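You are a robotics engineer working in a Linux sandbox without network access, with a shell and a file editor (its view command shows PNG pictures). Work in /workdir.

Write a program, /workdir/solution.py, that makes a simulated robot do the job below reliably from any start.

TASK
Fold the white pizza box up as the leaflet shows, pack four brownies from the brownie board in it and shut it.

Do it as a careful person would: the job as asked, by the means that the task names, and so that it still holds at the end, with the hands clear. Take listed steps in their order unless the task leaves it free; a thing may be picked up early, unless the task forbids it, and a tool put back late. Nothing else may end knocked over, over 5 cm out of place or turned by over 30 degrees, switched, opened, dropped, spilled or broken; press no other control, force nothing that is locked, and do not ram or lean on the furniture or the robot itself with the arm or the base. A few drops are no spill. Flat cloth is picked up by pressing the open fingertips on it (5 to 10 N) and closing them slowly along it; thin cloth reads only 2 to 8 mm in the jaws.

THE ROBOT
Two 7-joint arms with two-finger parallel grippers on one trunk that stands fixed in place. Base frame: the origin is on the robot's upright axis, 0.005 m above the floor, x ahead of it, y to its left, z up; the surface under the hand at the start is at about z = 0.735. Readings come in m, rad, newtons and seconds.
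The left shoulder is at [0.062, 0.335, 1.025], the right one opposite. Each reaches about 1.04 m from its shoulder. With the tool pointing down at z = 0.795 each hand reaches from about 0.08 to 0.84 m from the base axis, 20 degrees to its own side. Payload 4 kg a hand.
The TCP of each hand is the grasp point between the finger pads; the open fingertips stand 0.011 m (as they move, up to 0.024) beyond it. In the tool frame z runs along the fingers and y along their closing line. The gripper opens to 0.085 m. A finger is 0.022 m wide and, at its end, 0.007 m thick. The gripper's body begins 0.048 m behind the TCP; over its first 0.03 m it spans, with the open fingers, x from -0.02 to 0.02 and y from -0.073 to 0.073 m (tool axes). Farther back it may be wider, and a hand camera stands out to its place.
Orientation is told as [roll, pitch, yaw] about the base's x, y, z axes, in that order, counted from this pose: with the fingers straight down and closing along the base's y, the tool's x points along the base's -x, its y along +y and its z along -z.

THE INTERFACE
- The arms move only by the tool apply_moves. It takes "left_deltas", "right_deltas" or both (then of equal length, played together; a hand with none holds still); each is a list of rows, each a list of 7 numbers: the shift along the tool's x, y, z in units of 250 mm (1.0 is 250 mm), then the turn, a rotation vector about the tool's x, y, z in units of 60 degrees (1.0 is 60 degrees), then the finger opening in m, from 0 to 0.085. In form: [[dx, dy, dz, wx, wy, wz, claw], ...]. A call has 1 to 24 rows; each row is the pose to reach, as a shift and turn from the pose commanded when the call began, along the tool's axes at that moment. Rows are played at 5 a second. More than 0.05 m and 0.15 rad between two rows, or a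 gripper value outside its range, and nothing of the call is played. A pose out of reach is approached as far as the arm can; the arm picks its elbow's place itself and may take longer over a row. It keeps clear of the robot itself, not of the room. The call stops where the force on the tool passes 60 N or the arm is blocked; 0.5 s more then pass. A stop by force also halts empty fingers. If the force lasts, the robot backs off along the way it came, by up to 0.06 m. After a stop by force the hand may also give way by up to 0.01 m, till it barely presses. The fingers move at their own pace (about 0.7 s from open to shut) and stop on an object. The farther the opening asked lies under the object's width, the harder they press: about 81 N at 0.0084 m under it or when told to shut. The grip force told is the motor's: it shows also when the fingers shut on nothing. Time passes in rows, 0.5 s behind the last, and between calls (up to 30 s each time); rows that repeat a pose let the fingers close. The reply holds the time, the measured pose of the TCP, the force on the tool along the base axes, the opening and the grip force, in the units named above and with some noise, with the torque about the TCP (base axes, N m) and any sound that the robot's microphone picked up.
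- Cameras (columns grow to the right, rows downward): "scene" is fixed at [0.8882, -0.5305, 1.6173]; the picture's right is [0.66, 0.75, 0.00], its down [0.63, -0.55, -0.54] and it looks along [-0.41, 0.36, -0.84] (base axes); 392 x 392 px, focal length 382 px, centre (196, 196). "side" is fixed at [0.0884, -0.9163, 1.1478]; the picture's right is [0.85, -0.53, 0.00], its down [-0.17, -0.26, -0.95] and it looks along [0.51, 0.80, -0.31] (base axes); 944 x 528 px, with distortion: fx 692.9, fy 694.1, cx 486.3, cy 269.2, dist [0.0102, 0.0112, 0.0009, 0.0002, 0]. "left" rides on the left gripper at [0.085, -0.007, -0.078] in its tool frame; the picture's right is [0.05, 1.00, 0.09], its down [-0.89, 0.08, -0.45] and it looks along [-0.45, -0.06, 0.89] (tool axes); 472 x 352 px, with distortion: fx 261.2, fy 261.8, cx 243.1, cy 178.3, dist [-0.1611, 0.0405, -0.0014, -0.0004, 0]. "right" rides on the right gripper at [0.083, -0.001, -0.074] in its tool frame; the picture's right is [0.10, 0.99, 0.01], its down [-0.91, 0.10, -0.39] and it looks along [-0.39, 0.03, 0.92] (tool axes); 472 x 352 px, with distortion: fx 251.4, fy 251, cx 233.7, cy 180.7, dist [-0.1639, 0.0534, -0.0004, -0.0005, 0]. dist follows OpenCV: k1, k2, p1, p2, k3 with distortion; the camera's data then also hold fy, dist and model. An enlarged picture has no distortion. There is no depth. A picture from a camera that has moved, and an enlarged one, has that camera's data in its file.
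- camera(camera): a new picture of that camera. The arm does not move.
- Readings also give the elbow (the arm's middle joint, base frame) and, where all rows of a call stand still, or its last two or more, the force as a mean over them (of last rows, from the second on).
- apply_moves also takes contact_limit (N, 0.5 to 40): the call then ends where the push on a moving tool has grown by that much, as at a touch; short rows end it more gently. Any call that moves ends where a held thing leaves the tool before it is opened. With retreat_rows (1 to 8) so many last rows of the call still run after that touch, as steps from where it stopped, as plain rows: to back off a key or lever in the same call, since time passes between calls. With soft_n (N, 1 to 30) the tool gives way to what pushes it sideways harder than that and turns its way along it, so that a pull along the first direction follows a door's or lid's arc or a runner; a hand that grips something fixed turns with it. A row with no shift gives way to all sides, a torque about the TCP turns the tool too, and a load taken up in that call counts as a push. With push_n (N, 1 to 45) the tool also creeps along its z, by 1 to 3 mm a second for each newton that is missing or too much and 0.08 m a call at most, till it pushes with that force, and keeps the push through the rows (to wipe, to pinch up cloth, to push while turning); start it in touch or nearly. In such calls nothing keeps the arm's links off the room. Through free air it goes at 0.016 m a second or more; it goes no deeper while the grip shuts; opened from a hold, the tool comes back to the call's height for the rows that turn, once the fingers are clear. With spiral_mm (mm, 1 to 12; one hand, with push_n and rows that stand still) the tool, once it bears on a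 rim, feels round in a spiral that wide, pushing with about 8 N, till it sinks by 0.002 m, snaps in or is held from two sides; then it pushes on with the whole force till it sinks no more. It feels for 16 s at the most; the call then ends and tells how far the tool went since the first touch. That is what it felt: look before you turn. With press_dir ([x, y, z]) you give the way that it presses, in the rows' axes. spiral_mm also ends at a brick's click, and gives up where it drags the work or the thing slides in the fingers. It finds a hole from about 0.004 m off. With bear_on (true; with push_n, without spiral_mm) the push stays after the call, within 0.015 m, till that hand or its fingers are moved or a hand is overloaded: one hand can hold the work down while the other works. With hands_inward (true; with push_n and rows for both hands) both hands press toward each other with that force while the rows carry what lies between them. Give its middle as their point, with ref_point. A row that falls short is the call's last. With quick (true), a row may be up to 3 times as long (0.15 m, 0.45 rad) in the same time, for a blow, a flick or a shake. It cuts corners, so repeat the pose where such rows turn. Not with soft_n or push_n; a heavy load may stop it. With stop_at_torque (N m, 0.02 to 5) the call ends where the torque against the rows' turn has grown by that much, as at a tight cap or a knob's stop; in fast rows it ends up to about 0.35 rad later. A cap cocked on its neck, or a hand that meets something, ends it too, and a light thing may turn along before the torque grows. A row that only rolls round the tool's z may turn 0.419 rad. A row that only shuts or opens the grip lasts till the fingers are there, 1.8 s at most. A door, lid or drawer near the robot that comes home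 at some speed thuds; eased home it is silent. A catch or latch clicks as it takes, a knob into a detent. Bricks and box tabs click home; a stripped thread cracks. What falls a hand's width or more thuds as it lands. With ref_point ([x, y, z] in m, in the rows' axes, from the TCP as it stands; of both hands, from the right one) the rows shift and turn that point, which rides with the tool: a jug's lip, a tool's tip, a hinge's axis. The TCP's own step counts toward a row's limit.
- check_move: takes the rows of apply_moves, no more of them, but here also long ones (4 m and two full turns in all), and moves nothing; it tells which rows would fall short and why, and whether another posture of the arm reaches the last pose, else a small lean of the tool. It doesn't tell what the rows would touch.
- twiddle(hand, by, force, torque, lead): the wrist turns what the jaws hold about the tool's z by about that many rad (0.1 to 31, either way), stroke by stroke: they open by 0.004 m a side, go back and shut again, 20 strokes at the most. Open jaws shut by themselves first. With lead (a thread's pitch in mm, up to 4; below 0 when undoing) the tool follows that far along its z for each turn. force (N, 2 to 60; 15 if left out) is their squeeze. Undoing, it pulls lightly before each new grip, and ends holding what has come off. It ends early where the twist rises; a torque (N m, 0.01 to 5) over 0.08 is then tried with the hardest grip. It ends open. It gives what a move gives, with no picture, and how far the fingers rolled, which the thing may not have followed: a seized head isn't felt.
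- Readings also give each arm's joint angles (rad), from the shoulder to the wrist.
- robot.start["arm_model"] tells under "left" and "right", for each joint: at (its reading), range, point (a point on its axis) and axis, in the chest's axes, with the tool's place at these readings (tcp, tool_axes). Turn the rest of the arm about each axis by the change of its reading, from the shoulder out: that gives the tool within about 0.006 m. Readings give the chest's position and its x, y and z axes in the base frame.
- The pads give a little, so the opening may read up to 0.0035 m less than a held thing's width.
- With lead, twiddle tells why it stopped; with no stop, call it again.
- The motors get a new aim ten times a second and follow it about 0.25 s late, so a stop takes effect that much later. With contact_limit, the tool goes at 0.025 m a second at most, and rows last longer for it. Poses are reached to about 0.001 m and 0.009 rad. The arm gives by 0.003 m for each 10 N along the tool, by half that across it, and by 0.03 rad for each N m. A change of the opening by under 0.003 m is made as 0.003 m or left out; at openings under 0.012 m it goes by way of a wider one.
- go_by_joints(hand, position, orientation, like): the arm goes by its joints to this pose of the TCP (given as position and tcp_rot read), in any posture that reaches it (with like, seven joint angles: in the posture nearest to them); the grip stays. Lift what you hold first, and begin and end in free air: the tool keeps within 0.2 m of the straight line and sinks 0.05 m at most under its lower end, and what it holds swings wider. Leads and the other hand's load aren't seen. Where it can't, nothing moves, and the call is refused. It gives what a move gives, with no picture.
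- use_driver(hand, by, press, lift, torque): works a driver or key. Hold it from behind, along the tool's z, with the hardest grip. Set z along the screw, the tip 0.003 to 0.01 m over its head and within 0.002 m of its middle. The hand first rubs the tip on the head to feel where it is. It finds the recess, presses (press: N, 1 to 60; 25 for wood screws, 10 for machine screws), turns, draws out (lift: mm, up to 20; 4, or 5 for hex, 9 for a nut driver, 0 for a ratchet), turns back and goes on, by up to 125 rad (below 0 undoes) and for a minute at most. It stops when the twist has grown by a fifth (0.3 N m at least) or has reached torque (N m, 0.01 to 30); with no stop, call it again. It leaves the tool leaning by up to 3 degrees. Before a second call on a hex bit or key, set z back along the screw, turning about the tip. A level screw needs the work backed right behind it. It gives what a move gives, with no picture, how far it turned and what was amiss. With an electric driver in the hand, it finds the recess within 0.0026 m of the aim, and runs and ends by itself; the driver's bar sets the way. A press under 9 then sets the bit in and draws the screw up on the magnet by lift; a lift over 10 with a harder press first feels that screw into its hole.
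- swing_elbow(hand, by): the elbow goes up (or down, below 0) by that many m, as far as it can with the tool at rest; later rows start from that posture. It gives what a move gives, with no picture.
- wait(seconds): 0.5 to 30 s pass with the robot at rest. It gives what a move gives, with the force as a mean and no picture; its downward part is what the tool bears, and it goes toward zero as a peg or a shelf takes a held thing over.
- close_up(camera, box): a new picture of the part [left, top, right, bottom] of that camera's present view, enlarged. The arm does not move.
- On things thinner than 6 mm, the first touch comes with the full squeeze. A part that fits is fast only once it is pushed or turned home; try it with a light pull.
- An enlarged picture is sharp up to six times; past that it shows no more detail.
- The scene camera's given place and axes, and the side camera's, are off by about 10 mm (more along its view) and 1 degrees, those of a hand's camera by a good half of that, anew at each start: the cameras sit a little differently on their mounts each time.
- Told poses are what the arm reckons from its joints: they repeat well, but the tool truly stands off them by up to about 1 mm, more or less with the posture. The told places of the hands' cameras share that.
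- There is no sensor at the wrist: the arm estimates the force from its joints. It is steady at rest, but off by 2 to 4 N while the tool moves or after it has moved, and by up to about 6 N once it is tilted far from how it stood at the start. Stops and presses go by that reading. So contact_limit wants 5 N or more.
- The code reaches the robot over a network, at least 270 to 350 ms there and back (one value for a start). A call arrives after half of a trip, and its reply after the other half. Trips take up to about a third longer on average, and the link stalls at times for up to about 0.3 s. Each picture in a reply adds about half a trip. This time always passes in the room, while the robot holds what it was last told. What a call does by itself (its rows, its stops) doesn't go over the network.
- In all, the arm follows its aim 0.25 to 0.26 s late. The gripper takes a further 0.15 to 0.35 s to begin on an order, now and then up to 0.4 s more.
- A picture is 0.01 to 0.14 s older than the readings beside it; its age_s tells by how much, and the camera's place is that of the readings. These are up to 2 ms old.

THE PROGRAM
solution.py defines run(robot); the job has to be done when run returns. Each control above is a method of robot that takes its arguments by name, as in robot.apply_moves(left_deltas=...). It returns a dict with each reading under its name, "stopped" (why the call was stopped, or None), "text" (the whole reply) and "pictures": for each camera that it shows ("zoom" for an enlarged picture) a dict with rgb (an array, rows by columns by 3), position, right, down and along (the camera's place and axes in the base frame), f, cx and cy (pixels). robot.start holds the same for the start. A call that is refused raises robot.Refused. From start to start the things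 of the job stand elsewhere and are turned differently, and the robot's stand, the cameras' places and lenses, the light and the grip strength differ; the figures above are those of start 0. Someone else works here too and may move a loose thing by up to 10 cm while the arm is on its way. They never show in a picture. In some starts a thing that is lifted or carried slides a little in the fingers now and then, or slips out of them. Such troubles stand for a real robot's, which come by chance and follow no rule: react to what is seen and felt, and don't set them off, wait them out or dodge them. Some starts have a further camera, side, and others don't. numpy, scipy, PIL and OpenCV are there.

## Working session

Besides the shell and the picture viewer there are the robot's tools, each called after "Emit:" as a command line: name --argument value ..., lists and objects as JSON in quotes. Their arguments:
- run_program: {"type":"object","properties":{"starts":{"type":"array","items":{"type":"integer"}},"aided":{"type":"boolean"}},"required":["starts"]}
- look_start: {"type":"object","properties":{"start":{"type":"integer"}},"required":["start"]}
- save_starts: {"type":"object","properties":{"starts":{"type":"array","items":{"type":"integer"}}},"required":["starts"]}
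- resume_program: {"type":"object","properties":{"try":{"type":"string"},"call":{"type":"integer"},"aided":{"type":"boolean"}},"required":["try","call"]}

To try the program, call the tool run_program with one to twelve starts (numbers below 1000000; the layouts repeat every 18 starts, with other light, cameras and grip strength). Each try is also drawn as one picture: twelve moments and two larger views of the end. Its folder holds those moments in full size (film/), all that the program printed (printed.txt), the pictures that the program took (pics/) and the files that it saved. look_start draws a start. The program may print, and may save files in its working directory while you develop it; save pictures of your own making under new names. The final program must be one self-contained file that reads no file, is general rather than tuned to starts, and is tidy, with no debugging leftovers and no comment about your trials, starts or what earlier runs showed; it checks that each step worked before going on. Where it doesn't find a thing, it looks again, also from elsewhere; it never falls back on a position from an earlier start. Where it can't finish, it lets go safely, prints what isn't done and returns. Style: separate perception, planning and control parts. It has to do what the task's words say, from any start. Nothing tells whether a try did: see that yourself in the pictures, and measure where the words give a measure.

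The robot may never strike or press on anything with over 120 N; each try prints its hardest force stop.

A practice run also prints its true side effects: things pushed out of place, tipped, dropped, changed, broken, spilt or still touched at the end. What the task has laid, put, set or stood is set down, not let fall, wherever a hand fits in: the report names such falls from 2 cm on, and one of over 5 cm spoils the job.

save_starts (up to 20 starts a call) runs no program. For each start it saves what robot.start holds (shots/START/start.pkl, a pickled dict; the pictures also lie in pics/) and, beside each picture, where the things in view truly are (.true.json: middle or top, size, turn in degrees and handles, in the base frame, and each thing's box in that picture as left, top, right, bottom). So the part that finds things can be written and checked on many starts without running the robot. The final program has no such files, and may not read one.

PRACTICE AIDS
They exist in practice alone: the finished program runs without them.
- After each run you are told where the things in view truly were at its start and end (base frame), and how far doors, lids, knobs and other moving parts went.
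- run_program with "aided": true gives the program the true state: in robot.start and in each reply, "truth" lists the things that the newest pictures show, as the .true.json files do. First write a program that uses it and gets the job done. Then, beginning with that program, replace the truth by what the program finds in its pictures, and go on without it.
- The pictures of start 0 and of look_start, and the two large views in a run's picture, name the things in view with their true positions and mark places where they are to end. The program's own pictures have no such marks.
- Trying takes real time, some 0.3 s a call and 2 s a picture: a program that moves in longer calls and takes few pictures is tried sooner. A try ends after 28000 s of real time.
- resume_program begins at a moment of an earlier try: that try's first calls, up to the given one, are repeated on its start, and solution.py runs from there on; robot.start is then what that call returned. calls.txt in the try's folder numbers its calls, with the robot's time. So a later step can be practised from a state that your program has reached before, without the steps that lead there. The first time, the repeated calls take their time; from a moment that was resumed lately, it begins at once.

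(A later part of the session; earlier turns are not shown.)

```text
truly, at the end (base frame, m): white pizza box middle [0.448, 0.184, 0.748], turned -31.0 degrees; brownie middle [0.437, 0.233, 0.763], turned 59.0 degrees; white pizza box inside top [0.449, 0.185, 0.75], turned -31.0 degrees; brownie middle [0.417, -0.045, 0.767], turned -32.0 degrees; brownie middle [0.498, 0.199, 0.763], turned 59.0 degrees; brownie middle [0.406, 0.181, 0.763], turned 149.0 degrees; white pizza box lid flap middle [0.524, 0.311, 0.923], turned to 49.5 degrees (shut 90.0, open 0.0); white pizza box left lid wing middle [0.439, 0.329, 0.848], turned to 91.0 degrees (shut 90.0, open 0.0); white pizza box wall top middle [0.411, 0.121, 0.792], turned to 85.5 degrees (shut 90.0, open 0.0); white pizza box lid middle [0.517, 0.3, 0.84], turned to 38.2 degrees (shut 90.0, open 0.0); white pizza box inner wall middle [0.413, 0.124, 0.771], turned to 93.5 degrees (shut 90.0, open 0.0); white pizza box front wall middle [0.409, 0.118, 0.77], turned to 89.3 degrees (shut 90.0, open 0.0); white pizza box right lid wing middle [0.58, 0.245, 0.848], turned to 90.2 degrees (shut 90.0, open 0.0); white pizza box right front ear middle [0.462, 0.09, 0.77], turned to 89.5 degrees (shut 90.0, open 0.0); white pizza box left front ear middle [0.36, 0.151, 0.77], turned to 89.5 degrees (shut 90.0, open 0.0); white pizza box right side middle [0.523, 0.14, 0.77], turned to 89.4 degrees (shut 90.0, open 0.0)
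truly, parts that move: white pizza box back wall turns from 90 (shut) to 0 (open) degrees: -0 at the start, -0.4 to 82.8 on the way, 33.7 at the end; white pizza box right side turns from 90 (shut) to 0 (open) degrees: 0 at the start, 0 to 141.1 on the way, 89.4 at the end; white pizza box front wall turns from 90 (shut) to 0 (open) degrees: -0 at the start, -0 to 90.6 on the way, 89.3 at the end; white pizza box left side turns from 90 (shut) to 0 (open) degrees: 0 at the start, 0 to 142.6 on the way, 89.5 at the end; white pizza box wall top turns from 90 (shut) to 0 (open) degrees: -0 at the start, -0 to 98 on the way, 85.5 at the end; white pizza box right back ear turns from 90 (shut) to 0 (open) degrees: 0 at the start, -14.1 to 172 on the way, 94.8 at the end; white pizza box right front ear turns from 90 (shut) to 0 (open) degrees: -0 at the start, -14.2 to 142.5 on the way, 89.5 at the end; white pizza box inner wall turns from 90 (shut) to 0 (open) degrees: 0 at the start, 0 to 108.5 on the way, 93.5 at the end
Trying again: the brownie isn't in the fingers.
Trying again: the brownie isn't where it was.
Trying again: the brownie isn't where it was.
Trying again: the brownie isn't where it was.
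Trying again: the brownie isn't where it was.
Trying again: the brownie isn't where it was.
Trying again: the brownie isn't where it was.
Trying again: the brownie isn't where it was.
Trying again: the brownie isn't where it was.
Trying again: the brownie isn't where it was.
Trying again: the brownie isn't where it was.
Trying again: the brownie isn't where it was.
Stopped: not all four brownies are in the box. Not done: packing the brownies, shutting the box.

start 17: the program ran to its end; ended at 1176 s after 610 calls; force stops 0; side effects: none; picture: runs/100_start17/film.png
truly, at the start (base frame, m): white pizza box middle [0.454, 0.155, 0.74], turned -111.0 degrees; brownie middle [0.522, -0.261, 0.765], turned -175.0 degrees; white pizza box inside top [0.455, 0.154, 0.742], turned -111.0 degrees; brownie middle [0.463, -0.186, 0.765], turned -7.0 degrees; brownie middle [0.489, -0.113, 0.765], turned 64.0 degrees; brownie middle [0.583, -0.196, 0.765], turned 113.0 degrees; brownie board middle [0.517, -0.193, 0.745], turned 57.0 degrees; white pizza box front wall middle [0.362, 0.19, 0.74], turned to -0.0 degrees (shut 90.0, open 0.0); white pizza box wall top middle [0.339, 0.199, 0.74], turned to -0.0 degrees (shut 90.0, open 0.0); white pizza box left side middle [0.492, 0.256, 0.74], turned to 0.0 degrees (shut 90.0, open 0.0); white pizza box right side middle [0.415, 0.054, 0.74], turned to 0.0 degrees (shut 90.0, open 0.0); white pizza box inner wall middle [0.316, 0.208, 0.74], turned to 0.0 degrees (shut 90.0, open 0.0); white pizza box back wall middle [0.545, 0.12, 0.74], turned to -0.0 degrees (shut 90.0, open 0.0); white pizza box left front ear middle [0.399, 0.292, 0.74], turned to -0.0 degrees (shut 90.0, open 0.0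); white pizza box right front ear middle [0.321, 0.09, 0.74], turned to -0.0 degrees (shut 90.0, open 0.0); white pizza box right back ear middle [0.506, 0.019, 0.74], turned to 0.0 degrees (shut 90.0, open 0.0)
truly, at the end (base frame, m): white pizza box middle [0.461, 0.201, 0.74], turned -30.0 degrees; brownie middle [0.346, 0.148, 0.752], turned -120.0 degrees; white pizza box inside top [0.461, 0.203, 0.742], turned -30.0 degrees; brownie middle [0.45, 0.254, 0.755], turned -30.0 degrees; brownie middle [0.51, 0.216, 0.755], turned 150.0 degrees; brownie middle [0.418, 0.199, 0.755], turned 60.0 degrees; white pizza box lid flap middle [0.534, 0.328, 0.914], turned to 48.8 degrees (shut 90.0, open 0.0); white pizza box left lid wing middle [0.45, 0.345, 0.839], turned to 93.1 degrees (shut 90.0, open 0.0); white pizza box wall top middle [0.424, 0.138, 0.783], turned to 86.4 degrees (shut 90.0, open 0.0); white pizza box lid middle [0.528, 0.317, 0.832], turned to 40.4 degrees (shut 90.0, open 0.0); white pizza box inner wall middle [0.426, 0.141, 0.762], turned to 92.6 degrees (shut 90.0, open 0.0); white pizza box front wall middle [0.422, 0.135, 0.762], turned to 89.3 degrees (shut 90.0, open 0.0); white pizza box right lid wing middle [0.591, 0.264, 0.839], turned to 89.9 degrees (shut 90.0, open 0.0); white pizza box right front ear middle [0.476, 0.108, 0.762], turned to 89.5 degrees (shut 90.0, open 0.0); white pizza box left front ear middle [0.372, 0.167, 0.762], turned to 89.5 degrees (shut 90.0, open 0.0); white pizza box right side middle [0.536, 0.158, 0.762], turned to 89.2 degrees (shut 90.0, open 0.0)
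truly, parts that move: white pizza box front wall turns from 90 (shut) to 0 (open) degrees: -0 at the start, -0 to 90.6 on the way, 89.3 at the end; white pizza box wall top turns from 90 (shut) to 0 (open) degrees: -0 at the start, -0 to 97.9 on the way, 86.4 at the end; white pizza box left side turns from 90 (shut) to 0 (open) degrees: 0 at the start, 0 to 141.3 on the way, 89.4 at the end; white pizza box right side turns from 90 (shut) to 0 (open) degrees: 0 at the start, 0 to 140.1 on the way, 89.2 at the end; white pizza box inner wall turns from 90 (shut) to 0 (open) degrees: 0 at the start, 0 to 109.4 on the way, 92.6 at the end; white pizza box back wall turns from 90 (shut) to 0 (open) degrees: -0 at the start, -0.5 to 82.4 on the way, 32.4 at the end; white pizza box left front ear turns from 90 (shut) to 0 (open) degrees: -0 at the start, -14.4 to 141.8 on the way, 89.5 at the end; white pizza box right front ear turns from 90 (shut) to 0 (open) degrees: -0 at the start, -12.1 to 142.7 on the way, 89.5 at the end
Trying again: the brownie isn't in the fingers.
Trying again: the brownie isn't in the fingers.
Trying again: the brownie isn't where it was.
Trying again: the brownie isn't where it was.
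Trying again: the brownie isn't where it was.
Trying again: the brownie isn't where it was.
Trying again: the brownie isn't where it was.
Trying again: the brownie isn't where it was.
Trying again: the brownie isn't where it was.
Trying again: the brownie isn't where it was.
Trying again: the brownie isn't where it was.
Trying again: the brownie isn't where it was.
Stopped: not all four brownies are in the box. Not done: packing the brownies, shutting the box.

start 0: the program ran to its end; ended at 925 s after 442 calls; force stops 1, the hardest at 60 N; side effects: none; picture: runs/100_start0/film.png
truly, at the start (base frame, m): white pizza box middle [0.529, 0.042, 0.737], turned 9.0 degrees; brownie middle [0.517, -0.35, 0.76], turned 29.0 degrees; white pizza box inside top [0.529, 0.044, 0.738], turned 9.0 degrees; brownie middle [0.427, -0.301, 0.76], turned -126.0 degrees; brownie middle [0.353, -0.324, 0.76], turned -2.0 degrees; brownie middle [0.408, -0.396, 0.76], turned 85.0 degrees; white pizza box left side middle [0.422, 0.025, 0.737], turned to 0.0 degrees (shut 90.0, open 0.0); white pizza box left back ear middle [0.407, 0.121, 0.737], turned to 0.0 degrees (shut 90.0, open 0.0); white pizza box back wall middle [0.514, 0.139, 0.737], turned to -0.0 degrees (shut 90.0, open 0.0); white pizza box left front ear middle [0.439, -0.074, 0.737], turned to -0.0 degrees (shut 90.0, open 0.0); white pizza box front wall middle [0.545, -0.055, 0.737], turned to -0.0 degrees (shut 90.0, open 0.0); white pizza box wall top middle [0.549, -0.079, 0.737], turned to -0.0 degrees (shut 90.0, open 0.0); white pizza box left lid wing middle [0.401, 0.218, 0.737], turned to 0.0 degrees (shut 90.0, open 0.0); white pizza box lid middle [0.499, 0.231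, 0.737], turned to 0.0 degrees (shut 90.0, open 0.0); white pizza box right side middle [0.636, 0.059, 0.737], turned to 0.0 degrees (shut 90.0, open 0.0); white pizza box inner wall middle [0.553, -0.103, 0.737], turned to 0.0 degrees (shut 90.0, open 0.0)
truly, at the end (base frame, m): white pizza box middle [0.459, 0.039, 0.737], turned -9.0 degrees; brownie middle [0.43, 0.081, 0.751], turned 80.0 degrees; white pizza box inside top [0.459, 0.041, 0.738], turned -9.0 degrees; brownie middle [0.499, 0.068, 0.751], turned -100.0 degrees; brownie middle [0.42, 0.021, 0.751], turned -10.0 degrees; brownie middle [0.489, 0.011, 0.751], turned 81.0 degrees; brownie board middle [0.426, -0.348, 0.741], turned -57.0 degrees; white pizza box wall top middle [0.447, -0.033, 0.78], turned to 82.3 degrees (shut 90.0, open 0.0); white pizza box right front ear middle [0.506, -0.043, 0.759], turned to 89.5 degrees (shut 90.0, open 0.0); white pizza box front wall middle [0.446, -0.037, 0.759], turned to 89.4 degrees (shut 90.0, open 0.0); white pizza box inner wall middle [0.448, -0.03, 0.76], turned to 96.7 degrees (shut 90.0, open 0.0); white pizza box lid flap middle [0.448, -0.026, 0.758], turned to 86.3 degrees (shut 90.0, open 0.0); white pizza box left front ear middle [0.388, -0.024, 0.759], turned to 89.5 degrees (shut 90.0, open 0.0); white pizza box lid middle [0.46, 0.045, 0.777], turned to 93.6 degrees (shut 90.0, open 0.0); white pizza box right side middle [0.544, 0.025, 0.759], turned to 89.3 degrees (shut 90.0, open 0.0); white pizza box right lid wing middle [0.54, 0.03, 0.761], turned to 91.9 degrees (shut 90.0, open 0.0)
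truly, parts that move: white pizza box left side turns from 90 (shut) to 0 (open) degrees: 0 at the start, 0 to 143 on the way, 89.3 at the end; white pizza box left back ear turns from 90 (shut) to 0 (open) degrees: 0 at the start, -19.4 to 172 on the way, 89.4 at the end; white pizza box back wall turns from 90 (shut) to 0 (open) degrees: -0 at the start, -0.3 to 90.7 on the way, 88.5 at the end; white pizza box left front ear turns from 90 (shut) to 0 (open) degrees: -0 at the start, -19.4 to 142.2 on the way, 89.5 at the end; white pizza box front wall turns from 90 (shut) to 0 (open) degrees: -0 at the start, -0 to 91 on the way, 89.4 at the end; white pizza box wall top turns from 90 (shut) to 0 (open) degrees: -0 at the start, -0 to 98.5 on the way, 82.3 at the end; white pizza box left lid wing turns from 90 (shut) to 0 (open) degrees: 0 at the start, -0.2 to 172 on the way, 91.9 at the end; white pizza box lid turns from 90 (shut) to 0 (open) degrees: 0 at the start, 0 to 93.6 on the way, 93.6 at the end
Trying again: an arm was stopped: stopped in row 3 (left hand): the force on the tool passed its limit at 60 N (the readings are from after the stop); the commanded pose is now the measured one.
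The box is folded, packed and shut.

start 4: the program ran to its end; ended at 1254 s after 672 calls; force stops 1, the hardest at 60 N; side effects: brownie broken; brownie broken; picture: runs/100_start4/film.png
truly, at the start (base frame, m): white pizza box middle [0.48, 0.111, 0.742], turned -115.0 degrees; brownie middle [0.436, -0.258, 0.766], turned 90.0 degrees; white pizza box inside top [0.481, 0.11, 0.744], turned -115.0 degrees; brownie middle [0.517, -0.233, 0.766], turned 20.0 degrees; brownie middle [0.548, -0.327, 0.766], turned 18.0 degrees; brownie middle [0.45, -0.334, 0.766], turned 149.0 degrees; white pizza box back wall middle [0.569, 0.069, 0.742], turned to -0.0 degrees (shut 90.0, open 0.0); white pizza box left back ear middle [0.614, 0.167, 0.742], turned to 0.0 degrees (shut 90.0, open 0.0); white pizza box left side middle [0.526, 0.209, 0.742], turned to 0.0 degrees (shut 90.0, open 0.0); white pizza box right back ear middle [0.522, -0.028, 0.742], turned to 0.0 degrees (shut 90.0, open 0.0); white pizza box right side middle [0.434, 0.013, 0.742], turned to 0.0 degrees (shut 90.0, open 0.0); white pizza box lid middle [0.653, 0.029, 0.742], turned to 0.0 degrees (shut 90.0, open 0.0); white pizza box front wall middle [0.391, 0.153, 0.742], turned to -0.0 degrees (shut 90.0, open 0.0); white pizza box left lid wing middle [0.697, 0.117, 0.742], turned to 0.0 degrees (shut 90.0, open 0.0); white pizza box wall top middle [0.369, 0.164, 0.742], turned to -0.0 degrees (shut 90.0, open 0.0); white pizza box left front ear middle [0.435, 0.251, 0.742], turned to -0.0 degrees (shut 90.0, open 0.0)
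truly, at the end (base frame, m): white pizza box middle [0.452, 0.172, 0.742], turned -30.0 degrees; brownie middle [0.449, -0.24, 0.759], turned 144.0 degrees; white pizza box inside top [0.453, 0.174, 0.744], turned -30.0 degrees; brownie middle [0.433, -0.201, 0.766], turned 144.0 degrees; brownie middle [0.521, -0.194, 0.766], turned 13.0 degrees; brownie middle [0.505, -0.146, 0.754], turned 9.0 degrees; white pizza box lid flap middle [0.525, 0.299, 0.917], turned to 49.5 degrees (shut 90.0, open 0.0); white pizza box wall top middle [0.415, 0.109, 0.786], turned to 80.1 degrees (shut 90.0, open 0.0); white pizza box left lid wing middle [0.441, 0.316, 0.842], turned to 92.3 degrees (shut 90.0, open 0.0); white pizza box inner wall middle [0.417, 0.112, 0.765], turned to 98.8 degrees (shut 90.0, open 0.0); white pizza box front wall middle [0.414, 0.106, 0.764], turned to 89.4 degrees (shut 90.0, open 0.0); white pizza box right lid wing middle [0.583, 0.235, 0.842], turned to 91.0 degrees (shut 90.0, open 0.0); white pizza box right front ear middle [0.467, 0.079, 0.765], turned to 89.5 degrees (shut 90.0, open 0.0); white pizza box lid middle [0.519, 0.288, 0.834], turned to 39.6 degrees (shut 90.0, open 0.0); white pizza box left front ear middle [0.363, 0.139, 0.765], turned to 89.5 degrees (shut 90.0, open 0.0); white pizza box right side middle [0.527, 0.129, 0.764], turned to 88.5 degrees (shut 90.0, open 0.0)
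truly, parts that move: white pizza box back wall turns from 90 (shut) to 0 (open) degrees: -0 at the start, -0.3 to 85 on the way, 33 at the end; white pizza box left back ear turns from 90 (shut) to 0 (open) degrees: 0 at the start, -13.4 to 172 on the way, 92.8 at the end; white pizza box left side turns from 90 (shut) to 0 (open) degrees: 0 at the start, 0 to 140.8 on the way, 88.5 at the end; white pizza box right back ear turns from 90 (shut) to 0 (open) degrees: 0 at the start, -14 to 171.9 on the way, 92.6 at the end; white pizza box right side turns from 90 (shut) to 0 (open) degrees: 0 at the start, 0 to 141.1 on the way, 88.5 at the end; white pizza box lid turns from 90 (shut) to 0 (open) degrees: 0 at the start, 0 to 82.1 on the way, 39.6 at the end; white pizza box front wall turns from 90 (shut) to 0 (open) degrees: -0 at the start, -0 to 90.7 on the way, 89.4 at the end; white pizza box left lid wing turns from 90 (shut) to 0 (open) degrees: 0 at the start, -0.1 to 172 on the way, 92.3 at the end
Trying again: the brownie isn't in the fingers.
Trying again: the brownie isn't in the fingers.
Trying again: the brownie isn't in the fingers.
Trying again: the brownie isn't in the fingers.
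Trying again: the brownie isn't in the fingers.
Trying again: an arm was stopped: stopped in row 1 (right hand): the force on the tool passed its limit at 60 N (the readings are from after the stop); the commanded pose is now the measured one.
Trying again: the brownie isn't in the fingers.
Trying again: the brownie isn't in the fingers.
Trying again: the brownie isn't in the fingers.
Trying again: the brownie isn't in the fingers.
Trying again: the brownie isn't in the fingers.
Trying again: the brownie isn't in the fingers.
Trying again: the brownie isn't in the fingers.
Trying again: the brownie isn't in the fingers.
Trying again: the brownie isn't in the fingers.
Stopped: not all four brownies are in the box. Not done: packing the brownies, shutting the box.

start 7: the program ran to its end; ended at 893 s after 426 calls; force stops 0; side effects: brownie broken; picture: runs/100_start7/film.png
truly, at the start (base frame, m): white pizza box middle [0.49, 0.038, 0.746], turned -55.0 degrees; brownie middle [0.427, -0.333, 0.769], turned -6.0 degrees; white pizza box inside top [0.492, 0.039, 0.747], turned -55.0 degrees; brownie middle [0.356, -0.279, 0.769], turned 161.0 degrees; brownie middle [0.483, -0.262, 0.769], turned -172.0 degrees; brownie middle [0.437, -0.191, 0.769], turned -93.0 degrees; white pizza box left front ear middle [0.346, 0.068, 0.746], turned to -0.0 degrees (shut 90.0, open 0.0); white pizza box front wall middle [0.41, -0.019, 0.746], turned to -0.0 degrees (shut 90.0, open 0.0); white pizza box wall top middle [0.39, -0.033, 0.746], turned to -0.0 degrees (shut 90.0, open 0.0); white pizza box inner wall middle [0.37, -0.047, 0.746], turned to 0.0 degrees (shut 90.0, open 0.0); white pizza box left side middle [0.428, 0.127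, 0.746], turned to 0.0 degrees (shut 90.0, open 0.0); white pizza box right front ear middle [0.471, -0.108, 0.746], turned to -0.0 degrees (shut 90.0, open 0.0); white pizza box left back ear middle [0.508, 0.183, 0.746], turned to 0.0 degrees (shut 90.0, open 0.0); white pizza box back wall middle [0.571, 0.095, 0.746], turned to -0.0 degrees (shut 90.0, open 0.0); white pizza box right side middle [0.553, -0.05, 0.746], turned to 0.0 degrees (shut 90.0, open 0.0); brownie board middle [0.44, -0.275, 0.751], turned 143.0 degrees
truly, at the end (base frame, m): white pizza box middle [0.486, 0.106, 0.746], turned -1.0 degrees; brownie middle [0.453, 0.142, 0.76], turned 179.0 degrees; white pizza box inside top [0.486, 0.107, 0.747], turned -1.0 degrees; brownie middle [0.523, 0.141, 0.76], turned -1.0 degrees; brownie middle [0.451, 0.081, 0.76], turned -91.0 degrees; brownie middle [0.522, 0.079, 0.76], turned 179.0 degrees; brownie board middle [0.44, -0.275, 0.751], turned 143.0 degrees; white pizza box back wall middle [0.488, 0.183, 0.768], turned to 88.2 degrees (shut 90.0, open 0.0); white pizza box left back ear middle [0.426, 0.181, 0.768], turned to 89.4 degrees (shut 90.0, open 0.0); white pizza box right back ear middle [0.551, 0.178, 0.768], turned to 89.4 degrees (shut 90.0, open 0.0); white pizza box wall top middle [0.485, 0.032, 0.789], turned to 83.6 degrees (shut 90.0, open 0.0); white pizza box lid middle [0.487, 0.112, 0.787], turned to 93.7 degrees (shut 90.0, open 0.0); white pizza box front wall middle [0.485, 0.029, 0.768], turned to 89.3 degrees (shut 90.0, open 0.0); white pizza box inner wall middle [0.485, 0.036, 0.769], turned to 95.4 degrees (shut 90.0, open 0.0); white pizza box right front ear middle [0.544, 0.031, 0.768], turned to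 89.5 degrees (shut 90.0, open 0.0); white pizza box left front ear middle [0.425, 0.034, 0.768], turned to 89.5 degrees (shut 90.0, open 0.0)
truly, parts that move: white pizza box left front ear turns from 90 (shut) to 0 (open) degrees: -0 at the start, -19.9 to 143.5 on the way, 89.5 at the end; white pizza box front wall turns from 90 (shut) to 0 (open) degrees: -0 at the start, -0 to 90.6 on the way, 89.3 at the end; white pizza box wall top turns from 90 (shut) to 0 (open) degrees: -0 at the start, -0 to 98.3 on the way, 83.6 at the end; white pizza box inner wall turns from 90 (shut) to 0 (open) degrees: 0 at the start, 0 to 108.5 on the way, 95.4 at the end; white pizza box left side turns from 90 (shut) to 0 (open) degrees: 0 at the start, 0 to 143.1 on the way, 89.3 at the end; white pizza box right front ear turns from 90 (shut) to 0 (open) degrees: -0 at the start, -13.3 to 143.8 on the way, 89.5 at the end; white pizza box left back ear turns from 90 (shut) to 0 (open) degrees: 0 at the start, -19.9 to 172 on the way, 89.4 at the end; white pizza box back wall turns from 90 (shut) to 0 (open) degrees: -0 at the start, -0.2 to 89.1 on the way, 88.2 at the end
The box is folded, packed and shut.

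start 11: the program ran to its end; ended at 990 s after 476 calls; force stops 0; side effects: none; picture: runs/100_start11/film.png
truly, at the start (base frame, m): white pizza box middle [0.527, 0.032, 0.742], turned 26.0 degrees; brownie middle [0.477, -0.361, 0.766], turned -20.0 degrees; white pizza box inside top [0.526, 0.033, 0.743], turned 26.0 degrees; brownie middle [0.578, -0.209, 0.766], turned -111.0 degrees; brownie middle [0.563, -0.355, 0.766], turned -153.0 degrees; brownie middle [0.473, -0.244, 0.766], turned 117.0 degrees; white pizza box back wall middle [0.484, 0.12, 0.742], turned to -0.0 degrees (shut 90.0, open 0.0); white pizza box right back ear middle [0.582, 0.166, 0.742], turned to 0.0 degrees (shut 90.0, open 0.0); white pizza box right side middle [0.624, 0.079, 0.742], turned to 0.0 degrees (shut 90.0, open 0.0); white pizza box lid middle [0.444, 0.204, 0.742], turned to 0.0 degrees (shut 90.0, open 0.0); brownie board middle [0.518, -0.29, 0.746], turned -174.0 degrees; white pizza box right lid wing middle [0.532, 0.249, 0.742], turned to 0.0 degrees (shut 90.0, open 0.0); white pizza box left back ear middle [0.387, 0.073, 0.742], turned to 0.0 degrees (shut 90.0, open 0.0); white pizza box left side middle [0.429, -0.015, 0.742], turned to 0.0 degrees (shut 90.0, open 0.0); white pizza box front wall middle [0.569, -0.057, 0.742], turned to -0.0 degrees (shut 90.0, open 0.0); white pizza box right front ear middle [0.668, -0.012, 0.742], turned to -0.0 degrees (shut 90.0, open 0.0)
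truly, at the end (base frame, m): white pizza box middle [0.501, 0.105, 0.742], turned 0.0 degrees; brownie middle [0.467, 0.144, 0.757], turned -90.0 degrees; white pizza box inside top [0.501, 0.106, 0.743], turned 0.0 degrees; brownie middle [0.538, 0.142, 0.757], turned 0.0 degrees; brownie middle [0.468, 0.081, 0.757], turned -90.0 degrees; brownie middle [0.538, 0.084, 0.757], turned 90.0 degrees; white pizza box lid flap middle [0.501, 0.158, 0.923], turned to 45.1 degrees (shut 90.0, open 0.0); white pizza box lid middle [0.501, 0.19, 0.845], turned to 51.9 degrees (shut 90.0, open 0.0); white pizza box wall top middle [0.501, 0.031, 0.785], turned to 81.3 degrees (shut 90.0, open 0.0); white pizza box left lid wing middle [0.419, 0.173, 0.844], turned to 90.8 degrees (shut 90.0, open 0.0); white pizza box right lid wing middle [0.582, 0.174, 0.844], turned to 94.3 degrees (shut 90.0, open 0.0); white pizza box inner wall middle [0.501, 0.035, 0.765], turned to 97.6 degrees (shut 90.0, open 0.0); white pizza box front wall middle [0.501, 0.028, 0.764], turned to 89.4 degrees (shut 90.0, open 0.0); white pizza box right front ear middle [0.561, 0.031, 0.764], turned to 89.5 degrees (shut 90.0, open 0.0); white pizza box left front ear middle [0.441, 0.031, 0.764], turned to 89.5 degrees (shut 90.0, open 0.0); white pizza box back wall middle [0.501, 0.194, 0.759], turned to 52.3 degrees (shut 90.0, open 0.0)
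truly, parts that move: white pizza box back wall turns from 90 (shut) to 0 (open) degrees: -0 at the start, -0.2 to 90.6 on the way, 52.3 at the end; white pizza box right back ear turns from 90 (shut) to 0 (open) degrees: 0 at the start, -10.2 to 172 on the way, 88.5 at the end; white pizza box right side turns from 90 (shut) to 0 (open) degrees: 0 at the start, 0 to 139.2 on the way, 88.8 at the end; white pizza box lid turns from 90 (shut) to 0 (open) degrees: 0 at the start, 0 to 87.4 on the way, 51.9 at the end; white pizza box right lid wing turns from 90 (shut) to 0 (open) degrees: 0 at the start, 0 to 172 on the way, 94.3 at the end; white pizza box left back ear turns from 90 (shut) to 0 (open) degrees: 0 at the start, -12.6 to 172 on the way, 89 at the end; white pizza box left side turns from 90 (shut) to 0 (open) degrees: 0 at the start, 0 to 140.4 on the way, 88.9 at the end; white pizza box front wall turns from 90 (shut) to 0 (open) degrees: -0 at the start, -0 to 90.9 on the way, 89.4 at the end
Trying again: the lid isn't shut.
Stopped: the lid isn't shut. Not done: shutting the box.

start 12: the program ran to its end; ended at 950 s after 443 calls; force stops 0; side effects: none; picture: runs/100_start12/film.png
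truly, at the start (base frame, m): white pizza box middle [0.452, 0.146, 0.75], turned -70.0 degrees; brownie middle [0.513, -0.244, 0.773], turned -44.0 degrees; white pizza box inside top [0.453, 0.146, 0.752], turned -70.0 degrees; brownie middle [0.548, -0.108, 0.773], turned -62.0 degrees; brownie middle [0.475, -0.09, 0.773], turned 179.0 degrees; brownie middle [0.422, -0.172, 0.773], turned -33.0 degrees; white pizza box back wall middle [0.544, 0.179, 0.75], turned to -0.0 degrees (shut 90.0, open 0.0); white pizza box right back ear middle [0.58, 0.077, 0.75], turned to 0.0 degrees (shut 90.0, open 0.0); white pizza box right side middle [0.488, 0.044, 0.75], turned to 0.0 degrees (shut 90.0, open 0.0); white pizza box lid middle [0.632, 0.21, 0.75], turned to 0.0 degrees (shut 90.0, open 0.0); white pizza box left back ear middle [0.507, 0.28, 0.75], turned to 0.0 degrees (shut 90.0, open 0.0); white pizza box right lid wing middle [0.668, 0.119, 0.75], turned to 0.0 degrees (shut 90.0, open 0.0); white pizza box left side middle [0.415, 0.247, 0.75], turned to 0.0 degrees (shut 90.0, open 0.0); white pizza box front wall middle [0.359, 0.112, 0.75], turned to -0.0 degrees (shut 90.0, open 0.0); brownie board middle [0.499, -0.161, 0.755], turned 73.0 degrees; white pizza box left lid wing middle [0.601, 0.304, 0.75], turned to 0.0 degrees (shut 90.0, open 0.0)
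truly, at the end (base frame, m): white pizza box middle [0.449, 0.175, 0.75], turned -30.0 degrees; brownie middle [0.437, 0.225, 0.765], turned -30.0 degrees; white pizza box inside top [0.45, 0.177, 0.752], turned -30.0 degrees; brownie middle [0.496, 0.188, 0.765], turned -30.0 degrees; brownie middle [0.405, 0.171, 0.765], turned -30.0 degrees; brownie middle [0.467, 0.137, 0.765], turned 150.0 degrees; brownie board middle [0.505, -0.162, 0.755], turned 76.0 degrees; white pizza box left back ear middle [0.431, 0.27, 0.772], turned to 90.4 degrees (shut 90.0, open 0.0); white pizza box back wall middle [0.487, 0.243, 0.772], turned to 87.3 degrees (shut 90.0, open 0.0); white pizza box lid middle [0.453, 0.181, 0.79], turned to 95.0 degrees (shut 90.0, open 0.0); white pizza box right back ear middle [0.539, 0.208, 0.772], turned to 90.4 degrees (shut 90.0, open 0.0); white pizza box left lid wing middle [0.381, 0.22, 0.774], turned to 92.2 degrees (shut 90.0, open 0.0); white pizza box left side middle [0.374, 0.218, 0.772], turned to 89.8 degrees (shut 90.0, open 0.0); white pizza box right lid wing middle [0.522, 0.14, 0.774], turned to 92.4 degrees (shut 90.0, open 0.0); white pizza box right side middle [0.524, 0.133, 0.772], turned to 89.7 degrees (shut 90.0, open 0.0); white pizza box wall top middle [0.413, 0.111, 0.794], turned to 83.2 degrees (shut 90.0, open 0.0)
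truly, parts that move: white pizza box back wall turns from 90 (shut) to 0 (open) degrees: -0 at the start, -0.3 to 90.6 on the way, 87.3 at the end; white pizza box right back ear turns from 90 (shut) to 0 (open) degrees: 0 at the start, -13.8 to 172 on the way, 90.4 at the end; white pizza box right side turns from 90 (shut) to 0 (open) degrees: 0 at the start, 0 to 141 on the way, 89.7 at the end; white pizza box lid turns from 90 (shut) to 0 (open) degrees: 0 at the start, 0 to 95 on the way, 95 at the end; white pizza box left back ear turns from 90 (shut) to 0 (open) degrees: 0 at the start, -18.4 to 172 on the way, 90.4 at the end; white pizza box right lid wing turns from 90 (shut) to 0 (open) degrees: 0 at the start, 0 to 172 on the way, 92.4 at the end; white pizza box left side turns from 90 (shut) to 0 (open) degrees: 0 at the start, 0 to 142.6 on the way, 89.8 at the end; white pizza box front wall turns from 90 (shut) to 0 (open) degrees: -0 at the start, -0 to 91.6 on the way, 89.3 at the end
Trying again: the brownie isn't in the fingers.
The box is folded, packed and shut.
```

```bash
cd /workdir; ls; ls dev dev/src; wc -l dev/src/*; cat dev/src/4_job.py
```

```text
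dev
pics
runs
shots
solution.py
start0
dev:
build.sh
dbg.py
ed.py
last.sh
lg.py
lib0.py
lib1.py
load.py
mont.py
resume.py
run_a.py
run_b.py
show.py
src
sum.py
surveys.pkl
t1.py
t_blank.py
t_board.py
t_br.py
t_charts.py
t_col.py
t_ear.py
t_lid.py
t_plan.py
t_table.py
tables.pkl

dev/src:
0_geometry.py
1_perception.py
1b_things.py
2a_planning.py
2b_folds.py
2c_places.py
3_control.py
4_job.py
  180 dev/src/0_geometry.py
  318 dev/src/1_perception.py
  187 dev/src/1b_things.py
  122 dev/src/2a_planning.py
  300 dev/src/2b_folds.py
  155 dev/src/2c_places.py
  138 dev/src/3_control.py
  402 dev/src/4_job.py
 1802 total

# -------------------------------------------------------------------------- the job

HOLDING_FORCE = 36.0
STATION_PLAY = 25.0
SEARCH_AREA = ((250, -300), (800, 500))


class Job:
    def __init__(self, robot):
        self.arms = Arms(robot)
        self.box = self.table = self.station = None
        self.views = []
        self.marks = dict(FLAT_PARTS)
        self.headroom = {"left": 110, "right": 110}
        self.survey_shifts = itertools.cycle([(0, 0, 0), (-30, -90, 30), (30, 60, 30)])
        self.brownie_sizes = []

    # Looking

    def survey(self):
        """Finds the blank, corrects the cameras' mounts by it and maps the table."""
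        arms, views, shift = self.arms, [], next(self.survey_shifts)
        for hand in HANDS:
            arms.mounts[hand][:] = 0
            arms.unwind(hand, survey_poses(hand, shift)[1])
        for left, right in zip(*(survey_poses(hand, shift) for hand in HANDS)):
            arms.travel(left=left, right=right)
            views += [arms.look(hand) for hand in HANDS]
        rough, _ = search_shape(views, FLAT_BLANK, *SEARCH_AREA, 740, range(-180, 180, 3))
        self.box, agreement = fit_shape(views, FLAT_BLANK, rough, (20, 12, 6, 3), 10, True)
        if agreement < 0.4:
            raise Failure("the flat box isn't found")
        for hand in HANDS:
            for height, swing, lean in ((170, 80, 0), (260, 0, 25), (170, -80, 0)):
                arms.travel(**{hand: hover_pose(hand, self.box.at((0, 40, 0)), height, swing, lean),
                               OTHER[hand]: rest_pose(OTHER[hand])})
                views.append(arms.look(hand))
        self.box, agreement = fit_shape(views, FLAT_BLANK, self.box, (12, 6, 3), 10, True)
        if agreement < 0.75:
            raise Failure("the pictures of the flat box don't agree")
        self.feel_table()
        table = Table(views, self.box)
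        table.board = find_board(views[2:6], table)
        self.table = table
        self.locate()

    def feel_table(self):
        pose = self.box.hand(0, 0, CARD, -60 - self.box.yaw)
        self.approach(left=pose, right=rest_pose("right"))
        self.arms.press("left", pose, 14)
        self.box = self.box.sub(0, 0, self.box.local(self.arms.pose("left").tips)[2] - CARD + PAD_GIVE)

    def locate(self):
        """Finds the box anew by the edges that are still where the blank has them, or by its rim."""
        shape = edges(*self.marks.values())
        most_turn, middle = (180, 70) if "lid" in self.marks else (42, 45)
        for height in (230, 280, 250, 230):
            self.approach(**lookout_poses(self.box.at((0, middle, 0)), height))
            self.views = [self.arms.look(hand) for hand in HANDS]
            place, self.agreement = fit_shape(self.views, shape, self.box, (12, 6, 3))
            if self.agreement > 0.55:
                self.box = place
                return
            x, y, z = self.box.origin
            rough, _ = search_shape(self.views, shape, (x - 150, y - 150), (x + 150, y + 150), z,
                                    self.box.yaw + np.arange(-most_turn, most_turn + 1, 3))
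            place, agreement = fit_shape(self.views, shape, rough, (12, 6, 3))
            if agreement > 0.4:
                self.box = place
        raise Failure("the box isn't found again")

    def box_in_place(self):
        self.glance = share_seen([self.arms.look(hand) for hand in HANDS], edges(*self.marks.values()), self.box, 4)
        return self.glance > 0.3

    # Common moves

    def clear(self, *hands):
        for hand in hands:
            self.arms.rise(hand, self.box.origin[2] + self.headroom[hand])

    def approach(self, **goals):
        """Brings hands over these poses, high enough to pass over the box."""
        self.clear(*goals)
        heights = {hand: self.box.local(goal.tips)[2] for hand, goal in goals.items()}
        self.arms.travel(**{hand: goal.shifted(UP * max(self.headroom[hand] - heights[hand], 0))
                            for hand, goal in goals.items()})

    def get_ready(self, work):
        holding = pressing_pose(self.box, *best_stance(self.table, self.box, work))
        self.approach(**{work.hand: work.parts[0](self.box)[0].poses[0], OTHER[work.hand]: holding})
        return holding

    def begin(self, work):
        """One hand holds the box down, the other is ready over its first pose."""
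        holding = self.get_ready(work)
        if not self.box_in_place():
            self.locate()
            holding = self.get_ready(work)
        self.arms.press(OTHER[work.hand], holding, HOLDING_FORCE)

    def do(self, work, pinches=()):
        """Does a work and looks at the box. The parts numbered in `pinches` have to end with card in the fingers."""
        self.begin(work)
        for number, part in enumerate(work.parts):
            self.arms.play(work.hand, part(self.box))
            if number in pinches:
                self.expect_width(work.hand, CARD)
        self.clear(work.hand)
        self.locate()

    def pinches(self, hand, width):
        return -1.7 < self.arms.pose(hand).opening - width < 2.5

    def expect_width(self, hand, width):
        if not self.pinches(hand, width):
            raise Failure("the card isn't between the fingers as it should be")

    def slide_to_station(self):
        """Slides the box to where the next folds need it, unless it is there."""
        if self.station is None or apart(self.box, self.station.place) < STATION_PLAY:
            return
        goal, outline, grips = self.station
        grip, places = sliding_way(self.table, grips, outline, self.box, goal)
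        hand = grip.hand
        self.approach(**{hand: grip.pose(self.box, 26), OTHER[hand]: rest_pose(OTHER[hand])})
        self.arms.move(**{hand: [grip.pose(self.box, 26)]})
        self.arms.move(**{hand: [grip.pose(self.box)] * 4})
        self.expect_width(hand, grip.thickness)
        self.arms.move(20, **{hand: [grip.pose(place, lift=1) for place in places] + [grip.pose(goal)]})
        self.arms.move(**{hand: [grip.pose(goal, 26)] * 4})
        self.box = goal
        self.locate()
        if apart(self.box, goal) > STATION_PLAY:
            raise Failure("the box hasn't come along")

    def let_go(self):
        """Opens the fingers a little and lifts both hands off the work, the one that holds it down last."""
        for hand in sorted(HANDS, key=lambda hand: self.arms.force(hand)[2]):
            pose = self.arms.pose(hand)
            self.arms.move(**{hand: [pose.opened(min(pose.opening + 14, 85) if pose.opening > 1 else 0)] * 3})
            if self.box is not None:
                self.clear(hand)

    def attempt(self, step, *details, tries=5):
        """Does a step, and does it again from a fresh look if it fails."""
        for number in range(tries):
            try:
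                if number:
                    self.let_go()
                if number and self.table is not None:
                    self.locate()
                self.slide_to_station()
                return step(*details)
            except Failure as failure:
                if number == tries - 1:
                    raise
                print("Trying again: %s." % failure)

    # The leaflet's steps

    def find_things(self):
        self.attempt(self.survey)

    def raise_side(self, sides):
        """Raises the handiest of these side walls, and leaves only that one in the list."""
        side, work = best_side(self.table, self.box, sides)
        sides[:] = [side]
        self.marks.pop(side, None)
        self.do(work)
        if side_angle(self.views, self.box, side) < 65:
            raise Failure("a side wall doesn't stand")
        return side

    def raise_sides(self):
        first = self.attempt(self.raise_side, list(BOTH))
        works = [side_work(-first, near_hand(-first), 90), ears_work(-1), ears_work(1), FRONT_WORK]
        goal = best_place(self.table, works, BLANK_OUTLINE, range(-115, -70, 10))
        self.station = Station(goal, BLANK_OUTLINE, side_grips(first))
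        self.attempt(self.raise_side, [-first])

    def fold_ears_of(self, side):
        self.do(ears_work(side))
        self.note = [round(float(ear_contrast(self.views, self.box, side, end)), 2) for end in BOTH]
        if min(ear_contrast(self.views, self.box, side, end) for end in BOTH) < 0.18:
            raise Failure("an ear isn't folded in")

    def fold_ears(self):
        for side in BOTH:
            self.attempt(self.fold_ears_of, side)

    def see_front(self):
        self.approach(right=front_frame(self.box).hand(85, 0, 110, -90))
        self.note = front_angles(self.views + [self.arms.look("right")], self.box)
        return self.note

    def lift_front(self):
        self.do(FRONT_WORK._replace(parts=[front_lift_strokes]))
        wall, bend = self.see_front()
        if on_inner_wall(wall, bend, INNER_WALL)[1] < 28 or bend < wall - 20:
            raise Failure("the front's creases aren't broken")

    def roll_front(self):
        rolling = partial(front_roll_strokes, start=self.see_front())
        self.begin(FRONT_WORK._replace(parts=[rolling]))
        self.arms.play("right", rolling(self.box))

    def pinch_front(self):
        self.begin(FRONT_WORK._replace(parts=[front_pinch_strokes]))
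        self.arms.play("right", front_pinch_strokes(self.box))

    def seat_tabs(self):
        """From the front held between the fingers, works its tabs into their slots and presses them home."""
        def height():
            return self.box.local(self.arms.pose("right").tips)[2]

        for _ in range(3):
            if self.arms.pose("right").opening > 3 * CARD + 0.9:
                self.arms.play("right", front_rock_strokes(self.box, height()))
        self.expect_width("right", 3 * CARD)
        self.arms.play("right", front_slot_strokes(self.box, height()))
        for stroke in front_click_strokes(self.box):
            if self.arms.heard.count("click") < 2:
                self.arms.play("right", [stroke])

    def front_stands(self):
        self.note = share_seen(self.views, FRONT_RIM, self.box, 5)
        return self.note > 0.75

    def lock_front(self):
        if self.front_stands():
            self.pinch_front()
        else:
            self.arms.heard = ""
            self.roll_front()
        self.seat_tabs()
        self.clear("right")
        self.locate()
        if "click" not in self.arms.heard:
            raise Failure("the tabs haven't clicked in")

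    def fold_front(self):
        del self.marks["front"]
        self.attempt(self.lift_front)
        self.attempt(self.lock_front)
        self.marks.update(TRAY_PARTS)

    def see_lid(self):
        self.note = lid_angles(self.views, self.box)
        return self.note

    def lift_lid(self):
        self.do(lid_work() if self.marks.pop("lid", None) else lid_work(self.see_lid()), [0])
        if self.see_lid().slope < 64:
            raise Failure("the lid doesn't stand")

    def raise_lid(self):
        works = [lid_work(), wing_work(-1), wing_work(1), FLAP_WORK, PACKING_WORK, SHUTTING_WORK]
        goal = best_place(self.table, works, TRAY_OUTLINE, range(-40, 25, 10))
        self.station = Station(goal, TRAY_OUTLINE, TRAY_GRIPS)
        self.headroom["left"] = 225
        self.attempt(self.lift_lid)

    def fold_wing(self, side):
        creased = self.see_lid().wings[side] > 48
        self.do(wing_work(side, creased), [] if creased else [0])
        if self.see_lid().wings[side] < 83:
            raise Failure("a wing of the lid isn't square to it")

    def fold_flap(self):
        self.do(FLAP_WORK, [0])
        if self.see_lid().flap < 28:
            raise Failure("the lid's flap isn't creased")

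    def fold_lid_flaps(self):
        for side in BOTH:
            self.attempt(self.fold_wing, side)
        self.attempt(self.fold_flap)

    # The brownies

    def look_down_on(self, spot):
        self.approach(right=overhead_pose(spot), left=rest_pose("left"))
        return self.arms.look("right")

    def see_tray(self):
        self.locate()
        self.slide_to_station()
        return TrayView(self.look_down_on(self.box.origin), self.box)

    def seek_brownies(self, wanted, astray):
        """The brownies to choose from. If the board is short of them, those astray in the box or round it go first."""
        board = self.table.board.place.origin
        between = (board + self.box.origin) / 2
        for spot in (board, between, between + (100, 0, 0), between - (100, 0, 0), board - (0, 120, 0)):
            found = loose_brownies(self.look_down_on(spot), self.table, self.box)
            self.brownie_sizes += [brownie.size for brownie in found]
            if astray and len(found) < wanted:
                return astray
            if found:
                return found
        raise Failure("no brownie is found")

    def close_in(self, brownie):
        """Hovers right over a brownie and gives its place as seen from there."""
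        hover = brownie_pose(brownie.place, BROWNIE_HEIGHT + 12, 85)
        self.approach(right=hover)
        self.arms.move(20, right=[hover])
        view = self.arms.look("right")
        seen = fit_block([view], brownie.place.origin, BROWNIE_HEIGHT, BROWNIE_SIZES, 14)
        place = Frame(seen.place.origin, brownie.place.yaw + wrap(seen.place.yaw - brownie.place.yaw, 90))
        self.note = (brownie, Block(place, seen.size))
        if not covers_place(view, place) or apart(place, brownie.place, 25) > 10:
            raise Failure("the brownie isn't where it was")
        return place

    def take(self, place, size):
        """Closes the fingers a little farther each time, till the soft brownie is just held; gives their opening."""
        self.arms.move(right=[brownie_pose(place, BROWNIE_HEIGHT + 8, size + 16)] * 3)
        self.arms.move(12, right=[brownie_pose(place, 0, size + 16)])
        for share, enough in ((0.92, 3.0), (0.835, 2.0), (0.81, 1.5), (0.79, 0.3)):
            self.arms.close_gently("right", share * size)
            if self.arms.grip_force("right", 5) > enough:
                return share * size
        raise Failure("the fingers find no brownie")

    def expect_held(self):
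        if self.arms.grip_force("right", 1) < 0.9 and self.arms.grip_force("right", 5) < 0.3:
            raise Failure("the brownie isn't in the fingers")

    def pack_one(self, brownie, berth):
        place = self.close_in(brownie)
        size = np.median(self.brownie_sizes) + 2.5
        raised = grip_raise(self.table, Block(place, size))
        opening = self.take(place.sub(0, 0, raised), size)
        level = self.box.sub(0, 0, raised)
        self.arms.move(10, right=[brownie_pose(place, level.origin[2] + CARRYING_HEIGHT - place.origin[2], opening)])
        self.expect_held()
        self.arms.move(25, right=carrying_way(self.arms.commanded["right"], level, berth))
        self.expect_held()
        self.arms.play("right", laying_strokes(self.box, berth, opening))
        self.arms.move(right=[self.arms.commanded["right"].opened(size + 6)] * 3)
        self.clear("right")

    def pack(self):
        empty = tray = self.attempt(self.see_tray)
        for _ in range(15):
            free = [berth for berth in BERTHS if not tray.holds(berth, empty)]
            if not free:
                return
            packed = [Block(self.box.sub(*berth, CARD), np.mean(BROWNIE_SIZES)) for berth in BERTHS if berth not in free]
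            astray = [brownie for brownie in tray.brownies(empty)
                      if all(beyond_block(other, brownie.place.origin) > 12 for other in packed)]
            try:
                self.pack_one(best_grasp(self.table, self.seek_brownies(len(free), astray), packed), free[0])
            except Failure as failure:
                print("Trying again: %s." % failure)
                self.let_go()
            tray = self.attempt(self.see_tray)
        raise Failure("not all four brownies are in the box")

    # The lid

    def is_shut(self):
        """An open lid hides the back rim from in front, and one that is ajar the front rim from behind."""
        self.note = [share_seen(self.views, BACK_RIM, self.box, 5)]
        if self.note[0] < 0.6:
            return False
        self.arms.travel(left=self.box.hand(0, 70, 150, 90, 85, 15, 90), right=rest_pose("right"))
        self.note.append(share_seen([self.arms.look("left")], FRONT_RIM, self.box, 5))
        return self.note[1] > 0.6

    def lay_lid(self):
        turns = shutting_turns(self.box)
        self.approach(**{hand: stroke.poses[0] for hand, stroke in turns[:2]})
        for hand, stroke in turns:
            self.arms.play(hand, [stroke])
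        self.locate()
        if not self.is_shut():
            raise Failure("the lid isn't shut")

    def shut(self):
        self.attempt(self.lay_lid, tries=2)
        self.approach(**{hand: rest_pose(hand) for hand in HANDS})


def run(robot):
    job = Job(robot)
    steps = [("finding the box and the brownies", job.find_things), ("raising the side walls", job.raise_sides),
             ("folding the ears in", job.fold_ears), ("locking the front wall", job.fold_front),
             ("raising the lid", job.raise_lid), ("folding the lid's flaps", job.fold_lid_flaps),
             ("packing the brownies", job.pack), ("shutting the box", job.shut)]
    try:
        while steps:
            steps[0][1]()
            del steps[0]
        print("The box is folded, packed and shut.")
    except (Failure, robot.Refused) as failure:
        print("Stopped: %s. Not done: %s." % (failure, ", ".join(name for name, _ in steps)))
        with contextlib.suppress(Failure, robot.Refused):
            job.let_go()
```

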